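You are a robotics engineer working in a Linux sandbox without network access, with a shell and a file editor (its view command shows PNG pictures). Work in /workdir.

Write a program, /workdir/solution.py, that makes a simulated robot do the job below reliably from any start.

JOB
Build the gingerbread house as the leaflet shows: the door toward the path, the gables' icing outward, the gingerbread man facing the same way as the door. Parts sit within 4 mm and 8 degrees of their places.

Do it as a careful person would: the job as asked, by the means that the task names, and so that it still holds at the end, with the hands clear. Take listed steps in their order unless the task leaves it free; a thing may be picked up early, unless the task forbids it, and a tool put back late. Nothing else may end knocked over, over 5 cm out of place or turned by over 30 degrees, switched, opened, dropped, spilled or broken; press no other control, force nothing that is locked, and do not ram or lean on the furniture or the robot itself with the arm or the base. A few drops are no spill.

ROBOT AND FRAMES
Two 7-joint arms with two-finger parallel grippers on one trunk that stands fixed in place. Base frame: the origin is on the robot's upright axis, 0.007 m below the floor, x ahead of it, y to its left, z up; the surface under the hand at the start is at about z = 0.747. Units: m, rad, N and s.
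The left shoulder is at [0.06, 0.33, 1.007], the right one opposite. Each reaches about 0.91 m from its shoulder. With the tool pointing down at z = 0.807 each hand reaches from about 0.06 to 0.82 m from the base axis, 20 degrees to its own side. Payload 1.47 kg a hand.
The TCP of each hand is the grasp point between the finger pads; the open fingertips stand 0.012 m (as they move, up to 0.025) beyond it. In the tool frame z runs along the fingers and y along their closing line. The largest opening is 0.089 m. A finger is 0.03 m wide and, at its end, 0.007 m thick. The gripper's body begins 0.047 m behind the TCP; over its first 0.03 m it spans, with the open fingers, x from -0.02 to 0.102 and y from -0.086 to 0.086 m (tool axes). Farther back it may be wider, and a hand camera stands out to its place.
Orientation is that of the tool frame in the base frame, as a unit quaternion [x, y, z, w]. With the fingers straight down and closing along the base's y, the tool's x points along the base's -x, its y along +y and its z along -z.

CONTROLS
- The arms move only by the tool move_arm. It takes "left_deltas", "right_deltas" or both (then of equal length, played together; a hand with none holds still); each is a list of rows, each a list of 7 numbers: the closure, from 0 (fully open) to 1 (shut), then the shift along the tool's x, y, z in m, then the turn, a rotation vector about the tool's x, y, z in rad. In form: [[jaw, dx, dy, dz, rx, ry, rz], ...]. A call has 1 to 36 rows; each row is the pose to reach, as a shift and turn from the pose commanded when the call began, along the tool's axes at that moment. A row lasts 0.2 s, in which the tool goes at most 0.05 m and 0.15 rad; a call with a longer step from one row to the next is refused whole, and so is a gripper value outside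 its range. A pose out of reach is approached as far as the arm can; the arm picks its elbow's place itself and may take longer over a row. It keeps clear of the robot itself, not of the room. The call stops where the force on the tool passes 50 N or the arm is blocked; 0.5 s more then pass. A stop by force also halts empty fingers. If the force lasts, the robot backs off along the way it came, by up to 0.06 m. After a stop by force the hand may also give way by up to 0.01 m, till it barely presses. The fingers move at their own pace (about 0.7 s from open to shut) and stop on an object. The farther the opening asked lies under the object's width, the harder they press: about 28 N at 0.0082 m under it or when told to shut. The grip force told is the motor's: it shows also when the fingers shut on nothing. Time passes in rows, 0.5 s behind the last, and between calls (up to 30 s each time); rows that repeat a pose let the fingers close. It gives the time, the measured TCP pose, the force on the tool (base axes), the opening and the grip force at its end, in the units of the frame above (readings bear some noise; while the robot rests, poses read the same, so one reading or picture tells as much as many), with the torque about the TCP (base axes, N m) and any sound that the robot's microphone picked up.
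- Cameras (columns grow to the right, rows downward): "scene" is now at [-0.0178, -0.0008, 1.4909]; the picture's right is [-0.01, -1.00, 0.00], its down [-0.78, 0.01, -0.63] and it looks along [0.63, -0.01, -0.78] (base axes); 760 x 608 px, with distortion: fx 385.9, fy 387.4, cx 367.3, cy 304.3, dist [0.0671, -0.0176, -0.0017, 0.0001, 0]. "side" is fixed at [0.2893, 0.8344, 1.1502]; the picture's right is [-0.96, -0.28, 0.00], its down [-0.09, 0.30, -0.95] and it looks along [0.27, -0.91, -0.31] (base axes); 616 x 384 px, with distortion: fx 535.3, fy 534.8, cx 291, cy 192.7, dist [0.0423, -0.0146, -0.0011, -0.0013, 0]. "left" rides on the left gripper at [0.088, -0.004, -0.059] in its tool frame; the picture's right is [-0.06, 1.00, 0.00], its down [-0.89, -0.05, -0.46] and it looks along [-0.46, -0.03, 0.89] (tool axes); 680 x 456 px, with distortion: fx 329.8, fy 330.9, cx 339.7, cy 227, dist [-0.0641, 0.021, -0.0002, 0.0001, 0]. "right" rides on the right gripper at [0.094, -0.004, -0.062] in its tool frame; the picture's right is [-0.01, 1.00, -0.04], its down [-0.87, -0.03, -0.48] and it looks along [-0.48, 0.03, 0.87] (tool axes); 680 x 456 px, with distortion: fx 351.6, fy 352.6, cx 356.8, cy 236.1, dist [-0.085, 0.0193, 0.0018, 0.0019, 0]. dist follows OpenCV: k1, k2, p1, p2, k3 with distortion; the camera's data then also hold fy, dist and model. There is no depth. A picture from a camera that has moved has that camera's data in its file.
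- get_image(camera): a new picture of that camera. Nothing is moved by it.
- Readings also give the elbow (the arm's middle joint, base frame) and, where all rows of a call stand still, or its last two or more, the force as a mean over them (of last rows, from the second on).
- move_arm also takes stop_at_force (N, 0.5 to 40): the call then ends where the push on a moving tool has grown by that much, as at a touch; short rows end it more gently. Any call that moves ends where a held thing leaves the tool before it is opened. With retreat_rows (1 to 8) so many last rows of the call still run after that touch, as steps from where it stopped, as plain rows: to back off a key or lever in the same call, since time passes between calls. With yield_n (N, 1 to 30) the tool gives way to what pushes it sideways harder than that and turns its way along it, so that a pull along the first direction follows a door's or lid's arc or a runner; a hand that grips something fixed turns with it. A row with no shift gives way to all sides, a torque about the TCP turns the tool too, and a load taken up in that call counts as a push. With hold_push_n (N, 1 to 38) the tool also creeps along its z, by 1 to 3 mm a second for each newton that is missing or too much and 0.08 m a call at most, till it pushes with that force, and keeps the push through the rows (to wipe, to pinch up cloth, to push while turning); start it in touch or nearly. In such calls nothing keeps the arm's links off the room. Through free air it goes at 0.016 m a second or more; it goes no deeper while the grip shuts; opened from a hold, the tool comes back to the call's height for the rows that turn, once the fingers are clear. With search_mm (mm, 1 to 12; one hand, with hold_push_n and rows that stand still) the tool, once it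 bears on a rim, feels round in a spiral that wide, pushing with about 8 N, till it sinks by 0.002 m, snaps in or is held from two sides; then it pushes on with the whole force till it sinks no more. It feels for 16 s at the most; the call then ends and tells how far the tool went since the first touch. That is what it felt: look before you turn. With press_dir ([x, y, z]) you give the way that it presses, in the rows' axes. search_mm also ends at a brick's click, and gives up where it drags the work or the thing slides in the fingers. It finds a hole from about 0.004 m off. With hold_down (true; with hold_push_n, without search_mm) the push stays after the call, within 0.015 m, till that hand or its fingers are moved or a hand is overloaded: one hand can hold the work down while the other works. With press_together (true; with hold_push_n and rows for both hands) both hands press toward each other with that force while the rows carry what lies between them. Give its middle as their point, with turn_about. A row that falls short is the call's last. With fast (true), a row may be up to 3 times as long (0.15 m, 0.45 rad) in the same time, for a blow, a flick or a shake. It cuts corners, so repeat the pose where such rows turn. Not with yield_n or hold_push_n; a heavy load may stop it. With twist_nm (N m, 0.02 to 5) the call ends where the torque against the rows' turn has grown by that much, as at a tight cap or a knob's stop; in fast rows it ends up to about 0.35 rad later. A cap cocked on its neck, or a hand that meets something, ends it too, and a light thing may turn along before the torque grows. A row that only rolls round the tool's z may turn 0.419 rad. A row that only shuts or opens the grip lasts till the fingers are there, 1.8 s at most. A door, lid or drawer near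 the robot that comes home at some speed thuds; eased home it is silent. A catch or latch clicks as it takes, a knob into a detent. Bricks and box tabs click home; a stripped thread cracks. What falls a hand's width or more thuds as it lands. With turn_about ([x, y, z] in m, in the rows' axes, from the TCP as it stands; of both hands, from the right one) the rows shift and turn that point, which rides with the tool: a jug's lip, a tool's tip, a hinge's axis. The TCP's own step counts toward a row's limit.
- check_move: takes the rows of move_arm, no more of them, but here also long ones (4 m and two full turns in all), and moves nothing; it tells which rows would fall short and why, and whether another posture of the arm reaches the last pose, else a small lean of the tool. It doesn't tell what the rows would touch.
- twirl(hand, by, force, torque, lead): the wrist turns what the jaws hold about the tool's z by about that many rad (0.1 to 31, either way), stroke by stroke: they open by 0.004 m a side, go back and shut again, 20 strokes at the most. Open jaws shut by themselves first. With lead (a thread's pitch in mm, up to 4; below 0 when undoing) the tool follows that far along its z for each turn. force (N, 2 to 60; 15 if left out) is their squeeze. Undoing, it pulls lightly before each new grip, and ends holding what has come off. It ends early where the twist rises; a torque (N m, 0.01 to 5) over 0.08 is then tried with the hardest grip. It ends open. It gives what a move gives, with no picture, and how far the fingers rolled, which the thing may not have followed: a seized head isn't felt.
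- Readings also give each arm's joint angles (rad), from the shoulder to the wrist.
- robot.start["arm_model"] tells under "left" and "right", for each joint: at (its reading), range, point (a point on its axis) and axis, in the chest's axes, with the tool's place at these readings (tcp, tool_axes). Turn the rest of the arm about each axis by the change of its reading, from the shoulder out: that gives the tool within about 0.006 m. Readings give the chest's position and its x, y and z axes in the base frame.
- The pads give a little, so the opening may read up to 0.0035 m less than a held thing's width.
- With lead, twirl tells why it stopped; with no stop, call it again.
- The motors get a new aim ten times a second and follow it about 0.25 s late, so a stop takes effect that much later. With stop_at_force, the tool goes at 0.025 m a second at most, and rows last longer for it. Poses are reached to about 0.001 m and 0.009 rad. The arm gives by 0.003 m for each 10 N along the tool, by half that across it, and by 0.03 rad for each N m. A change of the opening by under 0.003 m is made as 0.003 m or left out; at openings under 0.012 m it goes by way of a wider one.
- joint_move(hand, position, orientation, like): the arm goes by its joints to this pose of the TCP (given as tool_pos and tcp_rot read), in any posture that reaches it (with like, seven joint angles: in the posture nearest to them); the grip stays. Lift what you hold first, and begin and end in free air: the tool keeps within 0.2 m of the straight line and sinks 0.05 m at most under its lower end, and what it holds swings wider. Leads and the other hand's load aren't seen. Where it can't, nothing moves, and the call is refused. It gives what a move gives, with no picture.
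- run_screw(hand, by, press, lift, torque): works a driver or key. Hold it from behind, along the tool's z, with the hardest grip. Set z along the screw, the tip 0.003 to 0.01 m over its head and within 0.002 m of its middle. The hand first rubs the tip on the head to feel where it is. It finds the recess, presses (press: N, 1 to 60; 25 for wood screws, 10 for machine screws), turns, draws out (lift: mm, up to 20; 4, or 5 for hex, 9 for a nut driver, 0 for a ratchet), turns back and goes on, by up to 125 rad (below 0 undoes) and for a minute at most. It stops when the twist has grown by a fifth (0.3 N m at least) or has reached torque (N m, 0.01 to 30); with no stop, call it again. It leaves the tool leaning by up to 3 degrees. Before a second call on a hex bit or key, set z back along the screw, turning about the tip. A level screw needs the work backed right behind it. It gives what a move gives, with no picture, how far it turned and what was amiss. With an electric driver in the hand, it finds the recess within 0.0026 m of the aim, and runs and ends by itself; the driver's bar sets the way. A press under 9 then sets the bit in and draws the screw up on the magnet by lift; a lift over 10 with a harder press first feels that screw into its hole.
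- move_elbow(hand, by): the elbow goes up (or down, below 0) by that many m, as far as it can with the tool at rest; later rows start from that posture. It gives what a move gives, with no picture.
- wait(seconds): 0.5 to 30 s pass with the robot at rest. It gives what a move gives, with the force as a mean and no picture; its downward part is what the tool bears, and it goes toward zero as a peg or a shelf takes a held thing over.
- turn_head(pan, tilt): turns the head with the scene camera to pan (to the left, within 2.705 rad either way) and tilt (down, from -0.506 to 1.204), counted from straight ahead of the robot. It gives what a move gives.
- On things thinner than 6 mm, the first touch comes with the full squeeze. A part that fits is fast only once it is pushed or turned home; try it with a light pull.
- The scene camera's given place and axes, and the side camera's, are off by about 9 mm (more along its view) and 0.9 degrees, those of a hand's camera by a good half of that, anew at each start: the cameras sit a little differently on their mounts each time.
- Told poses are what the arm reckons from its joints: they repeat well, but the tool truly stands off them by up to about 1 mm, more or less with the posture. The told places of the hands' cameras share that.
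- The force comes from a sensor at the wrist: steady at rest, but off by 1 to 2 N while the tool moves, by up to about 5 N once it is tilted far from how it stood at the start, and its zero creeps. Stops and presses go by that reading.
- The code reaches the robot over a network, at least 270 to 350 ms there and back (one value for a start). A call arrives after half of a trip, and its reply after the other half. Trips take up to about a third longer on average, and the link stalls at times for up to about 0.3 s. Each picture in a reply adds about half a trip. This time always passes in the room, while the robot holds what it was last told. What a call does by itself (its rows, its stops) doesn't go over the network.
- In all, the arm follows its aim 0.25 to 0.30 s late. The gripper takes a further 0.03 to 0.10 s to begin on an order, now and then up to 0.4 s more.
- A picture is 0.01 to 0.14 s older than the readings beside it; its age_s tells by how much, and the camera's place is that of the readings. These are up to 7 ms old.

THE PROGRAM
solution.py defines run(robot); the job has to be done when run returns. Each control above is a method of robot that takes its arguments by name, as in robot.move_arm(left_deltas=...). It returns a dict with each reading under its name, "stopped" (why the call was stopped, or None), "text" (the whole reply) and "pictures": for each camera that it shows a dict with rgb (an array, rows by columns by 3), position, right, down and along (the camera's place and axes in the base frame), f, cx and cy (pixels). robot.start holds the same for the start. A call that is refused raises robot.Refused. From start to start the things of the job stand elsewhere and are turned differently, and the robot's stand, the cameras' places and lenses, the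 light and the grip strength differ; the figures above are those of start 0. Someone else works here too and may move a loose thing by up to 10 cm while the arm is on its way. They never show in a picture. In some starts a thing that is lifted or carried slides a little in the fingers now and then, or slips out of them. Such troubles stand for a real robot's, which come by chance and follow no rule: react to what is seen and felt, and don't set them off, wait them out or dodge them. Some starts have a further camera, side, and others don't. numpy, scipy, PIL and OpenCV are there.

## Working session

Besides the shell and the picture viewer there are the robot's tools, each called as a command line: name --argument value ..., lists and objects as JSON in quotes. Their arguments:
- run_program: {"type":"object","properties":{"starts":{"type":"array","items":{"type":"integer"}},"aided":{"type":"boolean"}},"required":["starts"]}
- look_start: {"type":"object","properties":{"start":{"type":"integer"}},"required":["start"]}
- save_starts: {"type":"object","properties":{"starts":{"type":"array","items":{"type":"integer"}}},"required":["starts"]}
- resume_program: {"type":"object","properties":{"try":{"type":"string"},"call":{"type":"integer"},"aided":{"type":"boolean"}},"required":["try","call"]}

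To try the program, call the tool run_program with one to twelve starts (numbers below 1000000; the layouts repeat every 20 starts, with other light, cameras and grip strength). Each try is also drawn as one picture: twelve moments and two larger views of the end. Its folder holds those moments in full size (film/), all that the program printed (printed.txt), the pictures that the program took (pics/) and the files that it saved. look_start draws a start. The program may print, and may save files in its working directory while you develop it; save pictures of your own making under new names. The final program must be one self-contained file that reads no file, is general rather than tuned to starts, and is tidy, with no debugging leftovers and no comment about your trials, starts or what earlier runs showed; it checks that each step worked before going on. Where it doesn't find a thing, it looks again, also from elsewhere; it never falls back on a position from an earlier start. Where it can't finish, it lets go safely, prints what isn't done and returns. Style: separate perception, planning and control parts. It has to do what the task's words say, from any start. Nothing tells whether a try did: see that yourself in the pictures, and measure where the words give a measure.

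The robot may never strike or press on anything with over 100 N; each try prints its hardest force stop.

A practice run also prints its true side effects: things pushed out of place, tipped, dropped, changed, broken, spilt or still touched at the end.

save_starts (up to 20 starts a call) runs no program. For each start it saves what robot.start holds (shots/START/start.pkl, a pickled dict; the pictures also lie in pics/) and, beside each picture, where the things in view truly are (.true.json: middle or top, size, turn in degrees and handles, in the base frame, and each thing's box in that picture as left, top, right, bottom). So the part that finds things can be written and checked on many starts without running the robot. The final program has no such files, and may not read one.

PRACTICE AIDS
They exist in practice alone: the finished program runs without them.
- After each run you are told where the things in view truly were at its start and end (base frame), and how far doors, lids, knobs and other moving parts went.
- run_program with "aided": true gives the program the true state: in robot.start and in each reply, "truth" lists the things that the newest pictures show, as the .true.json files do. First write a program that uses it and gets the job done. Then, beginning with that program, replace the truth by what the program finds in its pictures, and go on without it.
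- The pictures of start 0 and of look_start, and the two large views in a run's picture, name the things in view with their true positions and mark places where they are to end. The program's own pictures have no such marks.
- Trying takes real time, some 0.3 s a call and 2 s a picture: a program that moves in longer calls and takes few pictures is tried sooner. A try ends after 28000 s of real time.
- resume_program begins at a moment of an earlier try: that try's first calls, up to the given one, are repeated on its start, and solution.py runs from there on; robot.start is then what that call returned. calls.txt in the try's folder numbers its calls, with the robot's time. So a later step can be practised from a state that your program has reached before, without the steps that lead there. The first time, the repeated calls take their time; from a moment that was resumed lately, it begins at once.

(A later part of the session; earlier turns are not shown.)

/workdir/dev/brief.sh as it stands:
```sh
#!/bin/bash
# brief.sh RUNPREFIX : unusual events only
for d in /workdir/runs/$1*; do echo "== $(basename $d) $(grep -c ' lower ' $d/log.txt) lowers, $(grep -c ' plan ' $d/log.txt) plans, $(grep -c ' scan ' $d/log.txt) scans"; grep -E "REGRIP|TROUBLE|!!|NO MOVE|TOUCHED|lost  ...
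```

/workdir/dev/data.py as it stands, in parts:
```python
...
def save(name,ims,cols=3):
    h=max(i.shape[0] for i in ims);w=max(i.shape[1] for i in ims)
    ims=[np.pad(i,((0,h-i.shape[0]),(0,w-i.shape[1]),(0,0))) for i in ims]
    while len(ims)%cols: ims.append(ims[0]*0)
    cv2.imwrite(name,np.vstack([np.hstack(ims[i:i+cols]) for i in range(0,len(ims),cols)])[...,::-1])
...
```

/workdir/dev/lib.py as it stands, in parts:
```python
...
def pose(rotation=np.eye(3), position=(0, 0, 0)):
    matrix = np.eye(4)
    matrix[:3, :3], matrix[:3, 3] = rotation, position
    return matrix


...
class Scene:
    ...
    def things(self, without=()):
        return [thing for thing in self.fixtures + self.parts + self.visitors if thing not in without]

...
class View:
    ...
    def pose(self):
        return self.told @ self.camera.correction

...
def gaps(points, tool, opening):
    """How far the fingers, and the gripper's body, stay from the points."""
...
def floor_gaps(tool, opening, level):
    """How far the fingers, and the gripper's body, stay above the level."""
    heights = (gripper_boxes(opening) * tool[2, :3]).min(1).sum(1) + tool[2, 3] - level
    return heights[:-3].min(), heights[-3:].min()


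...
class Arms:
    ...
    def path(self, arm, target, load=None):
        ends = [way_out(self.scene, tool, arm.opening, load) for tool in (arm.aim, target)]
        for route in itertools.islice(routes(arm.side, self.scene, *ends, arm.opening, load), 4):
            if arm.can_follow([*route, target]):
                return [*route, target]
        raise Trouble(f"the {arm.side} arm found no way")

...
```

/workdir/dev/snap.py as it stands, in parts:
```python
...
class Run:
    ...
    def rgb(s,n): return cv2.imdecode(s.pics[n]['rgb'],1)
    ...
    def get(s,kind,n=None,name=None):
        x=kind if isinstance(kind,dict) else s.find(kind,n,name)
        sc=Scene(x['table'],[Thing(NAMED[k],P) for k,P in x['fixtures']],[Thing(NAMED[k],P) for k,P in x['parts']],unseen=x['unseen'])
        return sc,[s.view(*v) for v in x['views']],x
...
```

run_program --starts '[68,69,70,71,72,73,74,75,76,77,78,79]'

```text
start 68: the program did not end by itself; ended at 173 s after 93 calls; force stops 0; side effects: none; picture: runs/034_start68/film.png
truly, at the start (base frame, m): house base middle [0.529, 0.058, 0.742], turned 5.0 degrees; door gable middle [0.585, 0.342, 0.792], turned -64.0 degrees; window gable middle [0.562, 0.317, 0.792], turned -63.0 degrees; side wall middle [0.444, 0.264, 0.773], turned 115.0 degrees; roof panel middle [0.456, -0.168, 0.753], turned -38.0 degrees; side wall middle [0.493, 0.287, 0.773], turned 115.0 degrees; roof panel middle [0.609, -0.147, 0.753], turned 22.0 degrees; gingerbread chimney middle [0.397, -0.276, 0.76], turned 117.0 degrees; gingerbread tree middle [0.367, 0.264, 0.776], turned 116.0 degrees; gingerbread man middle [0.414, 0.204, 0.773], turned 115.0 degrees; peppermint stick middle [0.52, -0.279, 0.767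], turned 170.0 degrees; peppermint stick middle [0.57, -0.272, 0.767], turned -168.0 degrees; roof board middle [0.491, -0.208, 0.742], turned -75.0 degrees; gingerbread board middle [0.5, 0.291, 0.74], turned -65.0 degrees; gingerbread leaflet middle [0.82, -0.028, 0.863], turned -93.0 degrees
truly, at the end (base frame, m): house base middle [0.529, 0.058, 0.742], turned 5.0 degrees; door gable middle [0.585, 0.342, 0.792], turned -64.0 degrees; window gable middle [0.562, 0.317, 0.792], turned -63.0 degrees; side wall middle [0.444, 0.264, 0.773], turned 115.0 degrees; roof panel middle [0.456, -0.168, 0.753], turned -38.0 degrees; side wall middle [0.493, 0.287, 0.773], turned 115.0 degrees; roof panel middle [0.609, -0.147, 0.753], turned 22.0 degrees; gingerbread chimney middle [0.397, -0.276, 0.76], turned 117.0 degrees; gingerbread tree middle [0.367, 0.264, 0.776], turned 116.0 degrees; gingerbread man middle [0.414, 0.204, 0.773], turned 115.0 degrees; peppermint stick middle [0.52, -0.279, 0.767], turned 170.0 degrees; peppermint stick middle [0.57, -0.272, 0.767], turned -168.0 degrees; gingerbread board middle [0.5, 0.291, 0.74], turned -65.0 degrees; gingerbread leaflet middle [0.82, -0.028, 0.863], turned -93.0 degrees

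start 69: the program ran to its end; ended at 1103 s after 494 calls; force stops 0; side effects: none; picture: runs/034_start69/film.png
truly, at the start (base frame, m): house base middle [0.516, -0.011, 0.743], turned -94.0 degrees; door gable middle [0.467, 0.232, 0.793], turned 99.0 degrees; window gable middle [0.507, 0.231, 0.793], turned 90.0 degrees; side wall middle [0.356, 0.215, 0.774], turned 99.0 degrees; roof panel middle [0.417, -0.262, 0.754], turned 87.0 degrees; side wall middle [0.393, 0.211, 0.774], turned 102.0 degrees; roof panel middle [0.593, -0.268, 0.754], turned -110.0 degrees; gingerbread chimney middle [0.384, -0.346, 0.761], turned 111.0 degrees; gingerbread tree middle [0.31, 0.165, 0.777], turned 100.0 degrees; gingerbread man middle [0.297, 0.248, 0.774], turned -81.0 degrees; peppermint stick middle [0.479, -0.346, 0.768], turned 24.0 degrees; peppermint stick middle [0.559, -0.353, 0.768], turned 125.0 degrees; gingerbread board middle [0.417, 0.224, 0.741], turned -81.0 degrees; roof board middle [0.491, -0.287, 0.743], turned -84.0 degrees; gingerbread leaflet middle [0.773, 0.0, 0.864], turned -90.0 degrees
truly, at the end (base frame, m): house base middle [0.516, -0.011, 0.743], turned -94.0 degrees; door gable middle [0.497, -0.01, 0.794], turned -94.0 degrees; window gable middle [0.596, -0.017, 0.794], turned 86.0 degrees; side wall middle [0.55, 0.033, 0.775], turned 176.0 degrees; roof panel middle [0.546, -0.052, 0.836], turned 86.0 degrees; side wall middle [0.544, -0.06, 0.775], turned 176.0 degrees; roof panel middle [0.549, 0.024, 0.836], turned 86.0 degrees; gingerbread chimney middle [0.547, -0.014, 0.867], turned -94.0 degrees; gingerbread tree middle [0.493, 0.083, 0.778], turned -94.0 degrees; gingerbread man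 middle [0.48, -0.101, 0.775], turned -94.0 degrees; peppermint stick middle [0.446, 0.029, 0.769], turned -163.0 degrees; peppermint stick middle [0.442, -0.042, 0.769], turned -100.0 degrees; roof board middle [0.491, -0.287, 0.743], turned -84.0 degrees; gingerbread board middle [0.418, 0.225, 0.741], turned -81.0 degrees
The gingerbread house is built.

start 70: the program ran to its end; ended at 1159 s after 575 calls; force stops 0; side effects: none; picture: runs/034_start70/film.png
truly, at the start (base frame, m): house base middle [0.647, -0.023, 0.757], turned -76.0 degrees; door gable middle [0.583, 0.233, 0.806], turned 101.0 degrees; window gable middle [0.646, 0.245, 0.806], turned 101.0 degrees; side wall middle [0.473, 0.212, 0.788], turned 101.0 degrees; roof panel middle [0.548, -0.27, 0.767], turned 54.0 degrees; side wall middle [0.526, 0.222, 0.788], turned 101.0 degrees; roof panel middle [0.689, -0.249, 0.767], turned 108.0 degrees; gingerbread chimney middle [0.574, -0.412, 0.774], turned 57.0 degrees; gingerbread tree middle [0.413, 0.243, 0.791], turned 101.0 degrees; gingerbread man middle [0.428, 0.16, 0.788], turned 99.0 degrees; peppermint stick middle [0.63, -0.391, 0.781], turned 173.0 degrees; peppermint stick middle [0.693, -0.359, 0.781], turned 48.0 degrees; gingerbread board middle [0.533, 0.223, 0.755], turned -79.0 degrees; roof board middle [0.627, -0.31, 0.756], turned -72.0 degrees
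truly, at the end (base frame, m): house base middle [0.647, -0.023, 0.757], turned -76.0 degrees; door gable middle [0.627, -0.027, 0.807], turned -76.0 degrees; window gable middle [0.723, -0.004, 0.807], turned 103.0 degrees; side wall middle [0.687, -0.061, 0.789], turned 14.0 degrees; roof panel middle [0.686, -0.052, 0.85], turned 104.0 degrees; side wall middle [0.665, 0.03, 0.789], turned -166.0 degrees; roof panel middle [0.667, 0.021, 0.85], turned 104.0 degrees; gingerbread chimney middle [0.676, -0.016, 0.881], turned 104.0 degrees; gingerbread tree middle [0.595, 0.059, 0.792], turned -76.0 degrees; gingerbread man middle [0.64, -0.119, 0.789], turned -77.0 degrees; peppermint stick middle [0.568, -0.005, 0.782], turned 82.0 degrees; peppermint stick middle [0.585, -0.075, 0.782], turned 47.0 degrees
The gingerbread house is built.

start 71: the program ran to its end; ended at 1151 s after 501 calls; force stops 0; side effects: none; picture: runs/034_start71/film.png
truly, at the start (base frame, m): house base middle [0.514, -0.006, 0.761], turned -100.0 degrees; door gable middle [0.587, 0.221, 0.81], turned -101.0 degrees; window gable middle [0.523, 0.234, 0.81], turned -101.0 degrees; side wall middle [0.413, 0.256, 0.792], turned 79.0 degrees; roof panel middle [0.389, -0.214, 0.771], turned 3.0 degrees; side wall middle [0.466, 0.245, 0.792], turned 79.0 degrees; roof panel middle [0.519, -0.251, 0.771], turned 161.0 degrees; gingerbread chimney middle [0.321, -0.289, 0.778], turned 48.0 degrees; gingerbread tree middle [0.353, 0.225, 0.795], turned -98.0 degrees; gingerbread man middle [0.37, 0.307, 0.792], turned -102.0 degrees; peppermint stick middle [0.434, -0.309, 0.785], turned 111.0 degrees; peppermint stick middle [0.495, -0.331, 0.785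], turned 161.0 degrees; gingerbread board middle [0.474, 0.244, 0.759], turned -101.0 degrees; roof board middle [0.429, -0.26, 0.76], turned -97.0 degrees; gingerbread leaflet middle [0.772, -0.011, 0.882], turned -102.0 degrees
truly, at the end (base frame, m): house base middle [0.514, -0.006, 0.761], turned -100.0 degrees; door gable middle [0.495, -0.003, 0.811], turned -100.0 degrees; window gable middle [0.592, -0.02, 0.811], turned 80.0 degrees; side wall middle [0.536, -0.057, 0.793], turned 169.0 degrees; roof panel middle [0.551, 0.026, 0.854], turned -100.0 degrees; side wall middle [0.553, 0.034, 0.793], turned 169.0 degrees; roof panel middle [0.537, -0.049, 0.854], turned -100.0 degrees; gingerbread chimney middle [0.544, -0.011, 0.885], turned -100.0 degrees; gingerbread tree middle [0.501, 0.09, 0.796], turned 80.0 degrees; gingerbread man middle [0.468, -0.091, 0.793], turned -101.0 degrees; peppermint stick middle [0.449, 0.043, 0.786], turned -14.0 degrees; peppermint stick middle [0.436, -0.028, 0.786], turned -17.0 degrees; roof board middle [0.429, -0.26, 0.76], turned -97.0 degrees; gingerbread board middle [0.474, 0.244, 0.759], turned -101.0 degrees; red t-shirt middle [0.382, -0.829, 0.781], its own corners (two of the hem, then the upper outer ends) [[0.461, -0.834, 0.75], [0.388, -0.834, 0.75], [0.345, -0.725, 0.75], [0.428, -0.912, 0.75]], the middle of its top edge [0.301, -0.797, 0.754], 21% lying open
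The gingerbread house is built.

start 72: the program ran to its end; ended at 1158 s after 568 calls; force stops 0; side effects: none; picture: runs/034_start72/film.png
truly, at the start (base frame, m): house base middle [0.498, 0.056, 0.744], turned -110.0 degrees; door gable middle [0.47, 0.32, 0.794], turned 97.0 degrees; window gable middle [0.534, 0.328, 0.794], turned 98.0 degrees; side wall middle [0.358, 0.307, 0.775], turned -84.0 degrees; roof panel middle [0.415, -0.154, 0.755], turned 72.0 degrees; side wall middle [0.412, 0.313, 0.775], turned 97.0 degrees; roof panel middle [0.626, -0.261, 0.754], turned 27.0 degrees; gingerbread chimney middle [0.392, -0.261, 0.762], turned -23.0 degrees; gingerbread tree middle [0.311, 0.259, 0.778], turned 97.0 degrees; gingerbread man middle [0.301, 0.342, 0.775], turned -80.0 degrees; peppermint stick middle [0.449, -0.263, 0.769], turned -9.0 degrees; peppermint stick middle [0.526, -0.273, 0.769], turned 174.0 degrees; gingerbread board middle [0.42, 0.314, 0.742], turned -83.0 degrees; roof board middle [0.477, -0.213, 0.744], turned -97.0 degrees; gingerbread leaflet middle [0.763, 0.116, 0.865], turned -90.0 degrees
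truly, at the end (base frame, m): house base middle [0.498, 0.056, 0.744], turned -110.0 degrees; door gable middle [0.48, 0.062, 0.795], turned -110.0 degrees; window gable middle [0.573, 0.03, 0.795], turned 70.0 degrees; side wall middle [0.543, 0.089, 0.776], turned -20.0 degrees; roof panel middle [0.54, 0.082, 0.837], turned -110.0 degrees; side wall middle [0.511, 0.002, 0.776], turned 160.0 degrees; roof panel middle [0.515, 0.01, 0.837], turned 70.0 degrees; gingerbread chimney middle [0.527, 0.046, 0.868], turned 70.0 degrees; gingerbread tree middle [0.501, 0.153, 0.779], turned -109.0 degrees; gingerbread man middle [0.439, -0.02, 0.776], turned -110.0 degrees; peppermint stick middle [0.418, 0.047, 0.77], turned -105.0 degrees; peppermint stick middle [0.442, 0.115, 0.77], turned -9.0 degrees; gingerbread board middle [0.42, 0.314, 0.742], turned -83.0 degrees
The gingerbread house is built.

start 73: the program ran to its end; ended at 1161 s after 523 calls; force stops 0; side effects: none; picture: runs/034_start73/film.png
truly, at the start (base frame, m): house base middle [0.599, 0.057, 0.749], turned -92.0 degrees; door gable middle [0.526, 0.283, 0.799], turned 93.0 degrees; window gable middle [0.573, 0.29, 0.799], turned -90.0 degrees; side wall middle [0.414, 0.278, 0.78], turned 93.0 degrees; roof panel middle [0.417, -0.146, 0.76], turned 27.0 degrees; side wall middle [0.443, 0.293, 0.78], turned 106.0 degrees; roof panel middle [0.571, -0.183, 0.76], turned 91.0 degrees; gingerbread chimney middle [0.466, -0.261, 0.767], turned -138.0 degrees; gingerbread tree middle [0.363, 0.234, 0.783], turned 91.0 degrees; gingerbread man middle [0.359, 0.318, 0.78], turned 93.0 degrees; peppermint stick middle [0.515, -0.298, 0.774], turned 151.0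 degrees; peppermint stick middle [0.57, -0.304, 0.774], turned 20.0 degrees; roof board middle [0.511, -0.22, 0.749], turned -93.0 degrees; gingerbread board middle [0.476, 0.281, 0.747], turned -87.0 degrees; gingerbread leaflet middle [0.857, -0.011, 0.87], turned -97.0 degrees
truly, at the end (base frame, m): house base middle [0.599, 0.057, 0.749], turned -92.0 degrees; door gable middle [0.58, 0.057, 0.8], turned -92.0 degrees; window gable middle [0.679, 0.054, 0.8], turned 88.0 degrees; side wall middle [0.632, 0.102, 0.781], turned 177.0 degrees; roof panel middle [0.631, 0.094, 0.842], turned -92.0 degrees; side wall middle [0.628, 0.009, 0.781], turned -2.0 degrees; roof panel middle [0.628, 0.018, 0.842], turned -92.0 degrees; gingerbread chimney middle [0.63, 0.056, 0.874], turned 88.0 degrees; gingerbread tree middle [0.573, 0.15, 0.784], turned -92.0 degrees; gingerbread man middle [0.566, -0.034, 0.781], turned -93.0 degrees; peppermint stick middle [0.529, 0.096, 0.775], turned 35.0 degrees; peppermint stick middle [0.525, 0.024, 0.775], turned -142.0 degrees; gingerbread board middle [0.476, 0.281, 0.747], turned -87.0 degrees
The gingerbread house is built.

start 74: the program ran to its end; ended at 1171 s after 543 calls; force stops 0; side effects: none; picture: runs/034_start74/film.png
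truly, at the start (base frame, m): house base middle [0.477, -0.068, 0.758], turned -98.0 degrees; door gable middle [0.473, 0.167, 0.808], turned 82.0 degrees; window gable middle [0.537, 0.158, 0.808], turned 82.0 degrees; side wall middle [0.362, 0.183, 0.789], turned 82.0 degrees; roof panel middle [0.33, -0.311, 0.769], turned -72.0 degrees; side wall middle [0.415, 0.175, 0.789], turned 82.0 degrees; roof panel middle [0.506, -0.316, 0.769], turned 11.0 degrees; gingerbread chimney middle [0.359, -0.414, 0.776], turned 147.0 degrees; gingerbread tree middle [0.331, 0.229, 0.792], turned -92.0 degrees; gingerbread man middle [0.303, 0.149, 0.789], turned 82.0 degrees; peppermint stick middle [0.446, -0.395, 0.783], turned 108.0 degrees; peppermint stick middle [0.497, -0.427, 0.783], turned 57.0 degrees; roof board middle [0.42, -0.345, 0.758], turned -91.0 degrees; gingerbread board middle [0.423, 0.174, 0.756], turned -98.0 degrees; gingerbread leaflet middle [0.745, -0.074, 0.879], turned -96.0 degrees
truly, at the end (base frame, m): house base middle [0.477, -0.068, 0.758], turned -98.0 degrees; door gable middle [0.458, -0.065, 0.809], turned -98.0 degrees; window gable middle [0.556, -0.079, 0.809], turned 82.0 degrees; side wall middle [0.514, -0.027, 0.79], turned 172.0 degrees; roof panel middle [0.503, -0.11, 0.851], turned 82.0 degrees; side wall middle [0.5, -0.118, 0.79], turned -8.0 degrees; roof panel middle [0.512, -0.034, 0.851], turned -98.0 degrees; gingerbread chimney middle [0.507, -0.072, 0.882], turned -98.0 degrees; gingerbread tree middle [0.46, 0.027, 0.793], turned 83.0 degrees; gingerbread man middle [0.435, -0.155, 0.79], turned -98.0 degrees; peppermint stick middle [0.411, -0.023, 0.784], turned 169.0 degrees; peppermint stick middle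 [0.401, -0.094, 0.784], turned -128.0 degrees; roof board middle [0.42, -0.345, 0.758], turned -91.0 degrees
The gingerbread house is built.

start 75: the program ran to its end; ended at 1388 s after 622 calls; force stops 1, the hardest at 50 N; side effects: none; picture: runs/034_start75/film.png
truly, at the start (base frame, m): house base middle [0.548, 0.085, 0.752], turned -92.0 degrees; door gable middle [0.612, 0.301, 0.802], turned -108.0 degrees; window gable middle [0.55, 0.32, 0.802], turned -107.0 degrees; side wall middle [0.423, 0.364, 0.783], turned 69.0 degrees; roof panel middle [0.508, -0.118, 0.763], turned 101.0 degrees; side wall middle [0.495, 0.338, 0.783], turned 73.0 degrees; roof panel middle [0.645, -0.18, 0.763], turned -101.0 degrees; gingerbread chimney middle [0.404, -0.201, 0.77], turned 41.0 degrees; gingerbread tree middle [0.405, 0.41, 0.786], turned 73.0 degrees; gingerbread man middle [0.38, 0.33, 0.783], turned -111.0 degrees; peppermint stick middle [0.501, -0.226, 0.777], turned 80.0 degrees; peppermint stick middle [0.586, -0.239, 0.777], turned 149.0 degrees; gingerbread board middle [0.503, 0.335, 0.75], turned -107.0 degrees; roof board middle [0.524, -0.186, 0.752], turned -106.0 degrees
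truly, at the end (base frame, m): house base middle [0.548, 0.085, 0.752], turned -92.0 degrees; door gable middle [0.529, 0.085, 0.803], turned -92.0 degrees; window gable middle [0.627, 0.082, 0.803], turned 89.0 degrees; side wall middle [0.58, 0.13, 0.784], turned 178.0 degrees; roof panel middle [0.58, 0.121, 0.845], turned -92.0 degrees; side wall middle [0.577, 0.037, 0.784], turned 178.0 degrees; roof panel middle [0.578, 0.045, 0.845], turned 88.0 degrees; gingerbread chimney middle [0.579, 0.084, 0.876], turned -92.0 degrees; gingerbread tree middle [0.521, 0.177, 0.787], turned -91.0 degrees; gingerbread man middle [0.515, -0.007, 0.784], turned -92.0 degrees; peppermint stick middle [0.475, 0.05, 0.778], turned 114.0 degrees; peppermint stick middle [0.477, 0.123, 0.778], turned -14.0 degrees; gingerbread board middle [0.503, 0.335, 0.75], turned -107.0 degrees
peppermint stick: the part slipped out of the fingers
peppermint stick: the part slipped out of the fingers
The gingerbread house is built.

start 76: the program ran to its end; ended at 1234 s after 543 calls; force stops 0; side effects: none; picture: runs/034_start76/film.png
truly, at the start (base frame, m): house base middle [0.604, 0.043, 0.749], turned -103.0 degrees; door gable middle [0.553, 0.289, 0.798], turned 80.0 degrees; window gable middle [0.617, 0.278, 0.798], turned 80.0 degrees; side wall middle [0.424, 0.319, 0.78], turned 78.0 degrees; roof panel middle [0.47, -0.184, 0.759], turned 91.0 degrees; side wall middle [0.496, 0.3, 0.78], turned 80.0 degrees; roof panel middle [0.713, -0.267, 0.756], turned 36.0 degrees; gingerbread chimney middle [0.44, -0.273, 0.766], turned 132.0 degrees; gingerbread tree middle [0.368, 0.28, 0.783], turned 79.0 degrees; gingerbread man middle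 [0.398, 0.361, 0.78], turned 80.0 degrees; peppermint stick middle [0.532, -0.306, 0.773], turned -35.0 degrees; peppermint stick middle [0.616, -0.281, 0.773], turned 33.0 degrees; gingerbread board middle [0.504, 0.298, 0.747], turned -100.0 degrees; roof board middle [0.534, -0.228, 0.748], turned -95.0 degrees
truly, at the end (base frame, m): house base middle [0.604, 0.043, 0.749], turned -103.0 degrees; door gable middle [0.585, 0.047, 0.799], turned -103.0 degrees; window gable middle [0.681, 0.026, 0.799], turned 77.0 degrees; side wall middle [0.623, -0.009, 0.781], turned -13.0 degrees; roof panel middle [0.642, 0.073, 0.842], turned 77.0 degrees; side wall middle [0.644, 0.081, 0.781], turned 167.0 degrees; roof panel middle [0.626, -0.001, 0.842], turned -103.0 degrees; gingerbread chimney middle [0.634, 0.036, 0.873], turned -103.0 degrees; gingerbread tree middle [0.596, 0.14, 0.784], turned 77.0 degrees; gingerbread man middle [0.554, -0.041, 0.781], turned -103.0 degrees; peppermint stick middle [0.542, 0.094, 0.774], turned 96.0 degrees; peppermint stick middle [0.526, 0.024, 0.774], turned -140.0 degrees; gingerbread board middle [0.504, 0.298, 0.747], turned -100.0 degrees
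The gingerbread house is built.

start 77: the program ran to its end; ended at 1222 s after 536 calls; force stops 0; side effects: none; picture: runs/034_start77/film.png
truly, at the start (base frame, m): house base middle [0.551, -0.01, 0.749], turned -7.0 degrees; door gable middle [0.516, 0.233, 0.799], turned 95.0 degrees; window gable middle [0.581, 0.238, 0.799], turned -85.0 degrees; side wall middle [0.405, 0.224, 0.78], turned 95.0 degrees; roof panel middle [0.462, -0.247, 0.76], turned 99.0 degrees; side wall middle [0.459, 0.228, 0.78], turned 95.0 degrees; roof panel middle [0.618, -0.284, 0.76], turned 98.0 degrees; gingerbread chimney middle [0.445, -0.347, 0.767], turned 167.0 degrees; gingerbread tree middle [0.355, 0.178, 0.783], turned 95.0 degrees; gingerbread man middle [0.349, 0.261, 0.78], turned 94.0 degrees; peppermint stick middle [0.544, -0.36, 0.774], turned 69.0 degrees; peppermint stick middle [0.595, -0.373, 0.774], turned 81.0 degrees; gingerbread board middle [0.467, 0.229, 0.747], turned -85.0 degrees; roof board middle [0.543, -0.298, 0.749], turned -90.0 degrees; gingerbread leaflet middle [0.815, 0.021, 0.87], turned -86.0 degrees
truly, at the end (base frame, m): house base middle [0.551, -0.01, 0.749], turned -7.0 degrees; door gable middle [0.549, -0.029, 0.8], turned -7.0 degrees; window gable middle [0.561, 0.069, 0.8], turned 173.0 degrees; side wall middle [0.509, 0.025, 0.781], turned 83.0 degrees; roof panel middle [0.593, 0.016, 0.842], turned 173.0 degrees; side wall middle [0.601, 0.014, 0.781], turned 83.0 degrees; roof panel middle [0.518, 0.025, 0.842], turned 173.0 degrees; gingerbread chimney middle [0.555, 0.02, 0.874], turned 173.0 degrees; gingerbread tree middle [0.457, -0.029, 0.784], turned -7.0 degrees;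 gingerbread man middle [0.64, -0.051, 0.781], turned -7.0 degrees; peppermint stick middle [0.579, -0.086, 0.775], turned 76.0 degrees; peppermint stick middle [0.507, -0.078, 0.775], turned 46.0 degrees
roof panel: the part slipped out of the fingers
The gingerbread house is built.

start 78: the program ran to its end; ended at 1141 s after 520 calls; force stops 0; side effects: none; picture: runs/034_start78/film.png
truly, at the start (base frame, m): house base middle [0.611, 0.006, 0.761], turned -75.0 degrees; door gable middle [0.653, 0.299, 0.81], turned -71.0 degrees; window gable middle [0.591, 0.277, 0.81], turned -71.0 degrees; side wall middle [0.486, 0.24, 0.792], turned 109.0 degrees; roof panel middle [0.516, -0.262, 0.771], turned 100.0 degrees; side wall middle [0.516, 0.259, 0.792], turned 111.0 degrees; roof panel middle [0.661, -0.248, 0.771], turned 100.0 degrees; gingerbread chimney middle [0.502, -0.35, 0.778], turned -177.0 degrees; gingerbread tree middle [0.422, 0.263, 0.795], turned 109.0 degrees; gingerbread man middle [0.449, 0.183, 0.792], turned 109.0 degrees; peppermint stick middle [0.593, -0.384, 0.785], turned -88.0 degrees; peppermint stick middle [0.648, -0.346, 0.785], turned -30.0 degrees; roof board middle [0.592, -0.302, 0.76], turned -80.0 degrees; gingerbread board middle [0.544, 0.261, 0.759], turned -71.0 degrees
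truly, at the end (base frame, m): house base middle [0.611, 0.006, 0.761], turned -75.0 degrees; door gable middle [0.592, 0.001, 0.811], turned -75.0 degrees; window gable middle [0.687, 0.027, 0.811], turned 105.0 degrees; side wall middle [0.652, -0.031, 0.793], turned 15.0 degrees; roof panel middle [0.65, -0.023, 0.854], turned -75.0 degrees; side wall middle [0.628, 0.058, 0.793], turned -164.0 degrees; roof panel middle [0.63, 0.051, 0.854], turned 105.0 degrees; gingerbread chimney middle [0.64, 0.014, 0.885], turned 105.0 degrees; gingerbread tree middle [0.557, 0.087, 0.796], turned -75.0 degrees; gingerbread man middle [0.606, -0.091, 0.793], turned -75.0 degrees; peppermint stick middle [0.55, -0.048, 0.786], turned -66.0 degrees; peppermint stick middle [0.531, 0.022, 0.786], turned 172.0 degrees
The gingerbread house is built.

start 79: the program did not end by itself; ended at 162 s after 92 calls; force stops 0; side effects: none; picture: runs/034_start79/film.png
truly, at the start (base frame, m): house base middle [0.577, -0.04, 0.756], turned -165.0 degrees; door gable middle [0.658, 0.205, 0.805], turned 91.0 degrees; window gable middle [0.593, 0.204, 0.805], turned -89.0 degrees; side wall middle [0.481, 0.202, 0.787], turned 91.0 degrees; roof panel middle [0.46, -0.239, 0.766], turned -114.0 degrees; side wall middle [0.535, 0.203, 0.787], turned 91.0 degrees; roof panel middle [0.605, -0.275, 0.766], turned -98.0 degrees; gingerbread chimney middle [0.441, -0.313, 0.773], turned 43.0 degrees; gingerbread tree middle [0.429, 0.159, 0.79], turned 91.0 degrees; gingerbread man middle [0.445, 0.224, 0.787], turned 94.0 degrees; peppermint stick middle [0.49, -0.358, 0.78], turned 42.0 degrees; peppermint stick middle [0.597, -0.353, 0.78], turned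 165.0 degrees; gingerbread board middle [0.543, 0.203, 0.754], turned -89.0 degrees; roof board middle [0.52, -0.298, 0.755], turned -102.0 degrees
truly, at the end (base frame, m): house base middle [0.577, -0.04, 0.756], turned -165.0 degrees; door gable middle [0.658, 0.205, 0.805], turned 91.0 degrees; window gable middle [0.593, 0.204, 0.805], turned -89.0 degrees; side wall middle [0.481, 0.202, 0.787], turned 91.0 degrees; roof panel middle [0.46, -0.239, 0.766], turned -114.0 degrees; side wall middle [0.535, 0.203, 0.787], turned 91.0 degrees; roof panel middle [0.605, -0.275, 0.766], turned -98.0 degrees; gingerbread chimney middle [0.441, -0.313, 0.773], turned 43.0 degrees; gingerbread tree middle [0.429, 0.159, 0.79], turned 91.0 degrees; gingerbread man middle [0.445, 0.224, 0.787], turned 94.0 degrees; peppermint stick middle [0.49, -0.358, 0.78], turned 42.0 degrees; peppermint stick middle [0.597, -0.353, 0.78], turned 165.0 degrees; gingerbread board middle [0.543, 0.203, 0.754], turned -89.0 degrees; roof board middle [0.52, -0.298, 0.755], turned -102.0 degrees
```

```bash
cd /workdir; for s in 68 79; do ls -la runs/034_start$s | head -20; cat runs/034_start$s/printed.txt | tail -20; tail -5 runs/034_start$s/calls.txt | cut -c1-250; done; dmesg 2>/dev/null | tail -5; free -m
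```

```text
total 1340
drwxr-xr-x   4 agent agent    4096 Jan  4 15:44 .
drwxr-xr-x 113 agent agent    4096 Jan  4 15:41 ..
-rw-r--r--   1 agent agent    1893 Jan  1  1970 calls.txt
drwxr-xr-x   2 agent agent    4096 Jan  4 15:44 film
-rw-r--r--   1 agent agent 1225087 Jan  1  1970 film.png
drwxr-xr-x   2 agent agent    4096 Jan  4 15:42 pics
-rw-r--r--   1 agent agent       0 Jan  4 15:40 printed.txt
-rw-r--r--   1 agent agent  122426 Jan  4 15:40 solution.py
89 169.2 s move_arm
90 169.5 s get_image
91 170.1 s check_move
92 172.8 s move_arm
93 173.2 s get_image
total 1344
drwxr-xr-x   4 agent agent    4096 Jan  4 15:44 .
drwxr-xr-x 113 agent agent    4096 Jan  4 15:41 ..
-rw-r--r--   1 agent agent    1870 Jan  1  1970 calls.txt
drwxr-xr-x   2 agent agent    4096 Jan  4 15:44 film
-rw-r--r--   1 agent agent 1229347 Jan  1  1970 film.png
drwxr-xr-x   2 agent agent    4096 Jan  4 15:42 pics
-rw-r--r--   1 agent agent       0 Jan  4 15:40 printed.txt
-rw-r--r--   1 agent agent  122426 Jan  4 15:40 solution.py
88 157.9 s move_arm
89 158.2 s get_image
90 158.7 s check_move
91 161.8 s move_arm
92 162.0 s get_image
               total        used        free      shared  buff/cache   available
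Mem:            3984         387        2973          13         864        3597
Swap:              0           0           0
```

```bash
cd /workdir && dev/brief.sh 034 2>&1; tail -qn1 runs/034*/log.txt
```

```text
grep: /workdir/runs/034_start68/log.txt: No such file or directory
grep: /workdir/runs/034_start68/log.txt: No such file or directory
grep: /workdir/runs/034_start68/log.txt: No such file or directory
== 034_start68  lowers,  plans,  scans
grep: /workdir/runs/034_start68/log.txt: No such file or directory
== 034_start69 11 lowers, 11 plans, 3 scans
== 034_start70 11 lowers, 11 plans, 4 scans
215 454 TROUBLE the right arm found no way
   x4
270 549 TROUBLE the left arm found no way
   x8
== 034_start71 11 lowers, 11 plans, 3 scans
== 034_start72 14 lowers, 12 plans, 3 scans
377 810 TROUBLE the right arm found no way
   x12
== 034_start73 14 lowers, 11 plans, 3 scans
== 034_start74 14 lowers, 11 plans, 4 scans
== 034_start75 11 lowers, 13 plans, 6 scans
448 1002 !! stopped in row 5 (right hand): the force on the tool passed its limit at 50 N (the readings are from after the stop); 
448 1002 TROUBLE the part slipped out of the fingers
   x2
== 034_start76 14 lowers, 12 plans, 3 scans
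== 034_start77 11 lowers, 12 plans, 4 scans
244 537 TROUBLE the part slipped out of the fingers
== 034_start78 11 lowers, 11 plans, 4 scans
grep: /workdir/runs/034_start79/log.txt: No such file or directory
grep: /workdir/runs/034_start79/log.txt: No such file or directory
grep: /workdir/runs/034_start79/log.txt: No such file or directory
== 034_start79  lowers,  plans,  scans
grep: /workdir/runs/034_start79/log.txt: No such file or directory
494 1103 END real 1218 waiting 879 pics 133
575 1159 END real 1293 waiting 964 pics 141
501 1151 END real 1242 waiting 929 pics 133
568 1158 END real 1305 waiting 960 pics 142
523 1161 END real 1256 waiting 936 pics 139
543 1171 END real 1281 waiting 952 pics 147
622 1388 END real 1437 waiting 1079 pics 161
543 1234 END real 1337 waiting 1002 pics 147
536 1222 END real 1308 waiting 978 pics 143
520 1141 END real 1233 waiting 922 pics 141
```

```bash
cd /workdir && cat > /tmp/t1.py <<'E'
import sys;sys.path.insert(0,'/workdir/dev')
from snap import *
r=Run('034_start75')
sc,_,x=r.get('plan',431)
for n,name,kw,rep in r.rec:
    if 432<=n<=451:
        print(n,name,{k:(len(v) if 'deltas' in k else v) for k,v in kw.items()},rep.get('right_tool_pos'),rep.get('right_wrist_force'),rep.get('right_ft_torque'),rep.get('right_width'),rep.get('right_gripper_force'),rep.get('right_joint angles'),rep.get('right_elbow'))
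    if n==448:
        print(rep['text']);P=pose(Rotation.from_quat(rep['right_tcp_rot']).as_matrix(),rep['right_tool_pos']);print(np.array(kw['right_deltas'])[:8]*1e3)
        for th in sc.things(): print(th.shape.name,gaps(th.points,P,.012))
        print(floor_gaps(P,.012,sc.table))
E
python3 /tmp/t1.py; ls runs/034_start75/film
```

```text
432 check_move {'left_deltas': 26} None None None None None None None
433 move_arm {'left_deltas': 24} [0.3007, -0.5004, 1.0701] [1.3, -0.7, 0.1] [0.11, 0.15, 0.0] 0.0424 0.0 [-0.276, -0.649, -0.237, 2.297, -0.145, 1.485, -1.676] [-0.075, -0.3049, 1.271]
434 move_arm {'left_deltas': 4} [0.3007, -0.5004, 1.0701] [1.3, -0.6, 0.0] [0.1, 0.16, 0.0] 0.0424 0.1 [-0.276, -0.649, -0.237, 2.297, -0.145, 1.485, -1.676] [-0.075, -0.3049, 1.271]
435 joint_move {'hand': 'left', 'position': [0.3, 0.5, 1.07], 'like': [-0.6, -0.5, 0.0, 2.2, 0.0, 1.4, -1.8], 'orientation': [0.8191520442889917, -0.5735764363510462, -5.015859645267623e-17, -3.512142734218271e-17]} [0.3006, -0.5004, 1.0701] [1.3, -0.5, 0.0] [0.09, 0.16, 0.01] 0.0424 0.0 [-0.276, -0.649, -0.237, 2.297, -0.145, 1.485, -1.676] [-0.075, -0.3049, 1.271]
436 check_move {'right_deltas': 36} None None None None None None None
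437 move_arm {'right_deltas': 2} [0.3007, -0.5004, 1.0701] [1.4, -0.5, 0.0] [0.09, 0.18, 0.0] 0.0244 0.0 [-0.276, -0.649, -0.237, 2.297, -0.145, 1.485, -1.676] [-0.075, -0.3049, 1.271]
438 check_move {'right_deltas': 23} None None None None None None None
439 move_arm {'right_deltas': 25} [0.501, -0.2249, 0.8545] [1.5, -0.6, 0.1] [0.1, 0.19, 0.0] 0.0244 0.0 [-0.4, 0.131, 0.641, 2.264, -0.115, 0.777, 1.817] [0.146, -0.3321, 1.292]
440 get_image {'camera': 'right'} None None None None None None None
441 move_arm {'right_deltas': 6, 'stop_at_force': 4} [0.5008, -0.2273, 0.8378] [1.4, -0.8, 0.1] [0.12, 0.18, 0.02] 0.0244 0.1 [-0.452, 0.176, 0.684, 2.281, -0.157, 0.73, 1.84] [0.157, -0.34, 1.2881]
442 get_image {'camera': 'right'} None None None None None None None
443 move_arm {'right_deltas': 8, 'stop_at_force': 4} [0.5005, -0.2261, 0.8] [1.4, -0.8, 0.3] [0.13, 0.18, 0.01] 0.0244 0.1 [-0.405, 0.274, 0.63, 2.299, -0.26, 0.634, 1.916] [0.183, -0.3491, 1.2782]
444 move_arm {'right_deltas': 2} [0.5006, -0.2261, 0.8001] [1.6, -0.8, 0.3] [0.14, 0.19, 0.01] 0.0116 11.7 [-0.405, 0.274, 0.63, 2.299, -0.262, 0.634, 1.916] [0.1821, -0.349, 1.278]
445 move_arm {'right_deltas': 6} [0.5013, -0.2264, 0.8171] [1.5, -0.7, -0.1] [0.13, 0.19, 0.01] 0.0116 12.2 [-0.421, 0.229, 0.649, 2.292, -0.211, 0.675, 1.88] [0.171, -0.3449, 1.2829]
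446 check_move {'right_deltas': 36} None None None None None None None
447 move_arm {'right_deltas': 36, 'stop_at_force': 3.5} [0.3979, 0.0306, 0.8174] [1.6, -0.9, 0.0] [0.16, 0.21, 0.0] 0.0116 11.7 [-0.185, 0.576, 1.072, 2.094, -0.677, 0.869, 0.637] [0.2461, -0.318, 1.2391]
448 move_arm {'right_deltas': 33, 'stop_at_force': 3.5} [0.3915, 0.0442, 0.818] [1.5, -0.6, 0.2] [0.11, 0.2, 0.0] 0.012 0.0 [-0.187, 0.649, 1.126, 2.061, -0.756, 0.922, 0.353] [0.2599, -0.32, 1.227]
time: 1002.0
left_tool_pos: [0.3002, 0.5003, 1.0704]
left_tcp_rot: [0.818, -0.575, 0.001, 0.001]
left_wrist_force: [-0.3, -0.2, 0.1]
left_ft_torque: [0.01, -0.05, 0.0]
left_width: 0.0204
left_gripper_force: 0.1
left_joint angles: [-0.583, -0.628, -0.026, 2.3, -0.012, 1.471, -1.827]
left_elbow: [-0.049, 0.2599, 1.275]
right_tool_pos: [0.3915, 0.0442, 0.818]
right_tcp_rot: [0.875, 0.484, 0.0, 0.0]
right_wrist_force: [1.5, -0.6, 0.2]
right_ft_torque: [0.11, 0.2, 0.0]
right_width: 0.012
right_gripper_force: 0.0
right_joint angles: [-0.187, 0.649, 1.126, 2.061, -0.756, 0.922, 0.353]
right_elbow: [0.2599, -0.32, 1.227]
right joints allow a turn about the tool's z of: [3.142, -3.665]
chest position: [-0.0003, -0.0001, 1.007]
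chest axes: [[1.0, 0.0, 0.0001], [0.0, 1.0, 0.0], [-0.0001, 0.0, 1.0]]
head pan, tilt: [0.0, 0.902]
stops so far: 1, the hardest at 50 N
stopped in row 5 (right hand): the force on the tool passed its limit at 50 N (the readings are from after the stop); the commanded pose is now the measured one
[[ 926.97    0.94   -5.08   -0.34    0.49    0.32 -121.13]
 [ 926.97    2.26   -9.87   -0.32    0.32    0.27 -242.27]
 [ 926.97    3.57  -14.66   -0.31    0.18    0.19 -363.42]
 [ 926.97    4.89  -19.46   -0.29    0.03    0.11 -484.56]
 [ 926.97    6.92  -19.56   -0.29   -0.1    -0.   -600.83]
 [ 926.97    8.95  -19.66   -0.28   -0.22   -0.12 -717.09]
 [ 926.97   10.98  -19.77   -0.28   -0.33   -0.27 -833.36]
 [ 926.97   13.01  -19.87   -0.27   -0.43   -0.42 -949.62]]
house base (np.float64(1.0), np.float64(1.0))
rack board (np.float64(1.0), np.float64(1.0))
roof board (np.float64(1.0), np.float64(1.0))
leaflet (np.float64(1.0), np.float64(1.0))
peppermint stick (np.float64(1.0), np.float64(1.0))
peppermint stick (np.float64(1.0), np.float64(1.0))
door gable (np.float64(1.0), np.float64(1.0))
window gable (np.float64(1.0), np.float64(1.0))
side wall (np.float64(1.0), np.float64(1.0))
side wall (np.float64(1.0), np.float64(1.0))
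roof panel (np.float64(0.1097329919474072), np.float64(0.049312824822505485))
roof panel (np.float64(1.0), np.float64(1.0))
chimney (np.float64(1.0), np.float64(1.0))
gingerbread man (np.float64(1.0), np.float64(1.0))
tree (np.float64(1.0), np.float64(1.0))
(np.float64(0.053489141979404464), np.float64(0.1252072628503884))
449 move_arm {'right_deltas': 2} [0.3924, 0.045, 0.8196] [1.6, -0.8, 0.1] [0.13, 0.2, 0.0] 0.024 0.0 [-0.185, 0.649, 1.127, 2.056, -0.75, 0.927, 0.349] [0.26, -0.3189, 1.2272]
450 move_arm {'right_deltas': 7} [0.3917, 0.0439, 0.8729] [1.6, -0.9, 0.0] [0.14, 0.2, 0.01] 0.024 0.0 [-0.272, 0.559, 1.248, 2.028, -0.632, 1.018, 0.278] [0.2369, -0.3279, 1.2469]
451 check_move {'right_deltas': 13} None None None None None None None
00_0s.png
01_40s.png
02_83s.png
03_134s.png
04_216s.png
05_315s.png
06_407s.png
07_586s.png
08_807s.png
09_1011s.png
10_1196s.png
11_1388s.png
```

```bash
cd /workdir; cat > /tmp/t1.py <<'E'
import sys;sys.path.insert(0,'/workdir/dev')
from snap import *
r=Run('034_start75');ns=[n for n in sorted(r.pics) if 448<n<=478]
save('/tmp/a.png',[r.rgb(n) for n in ns[:3]]+[cv2.resize(cv2.imread(r.dir+'/film/09_1011s.png')[...,::-1],(680,456))],2)
E
python3 /tmp/t1.py
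```

```text
(no output)
```

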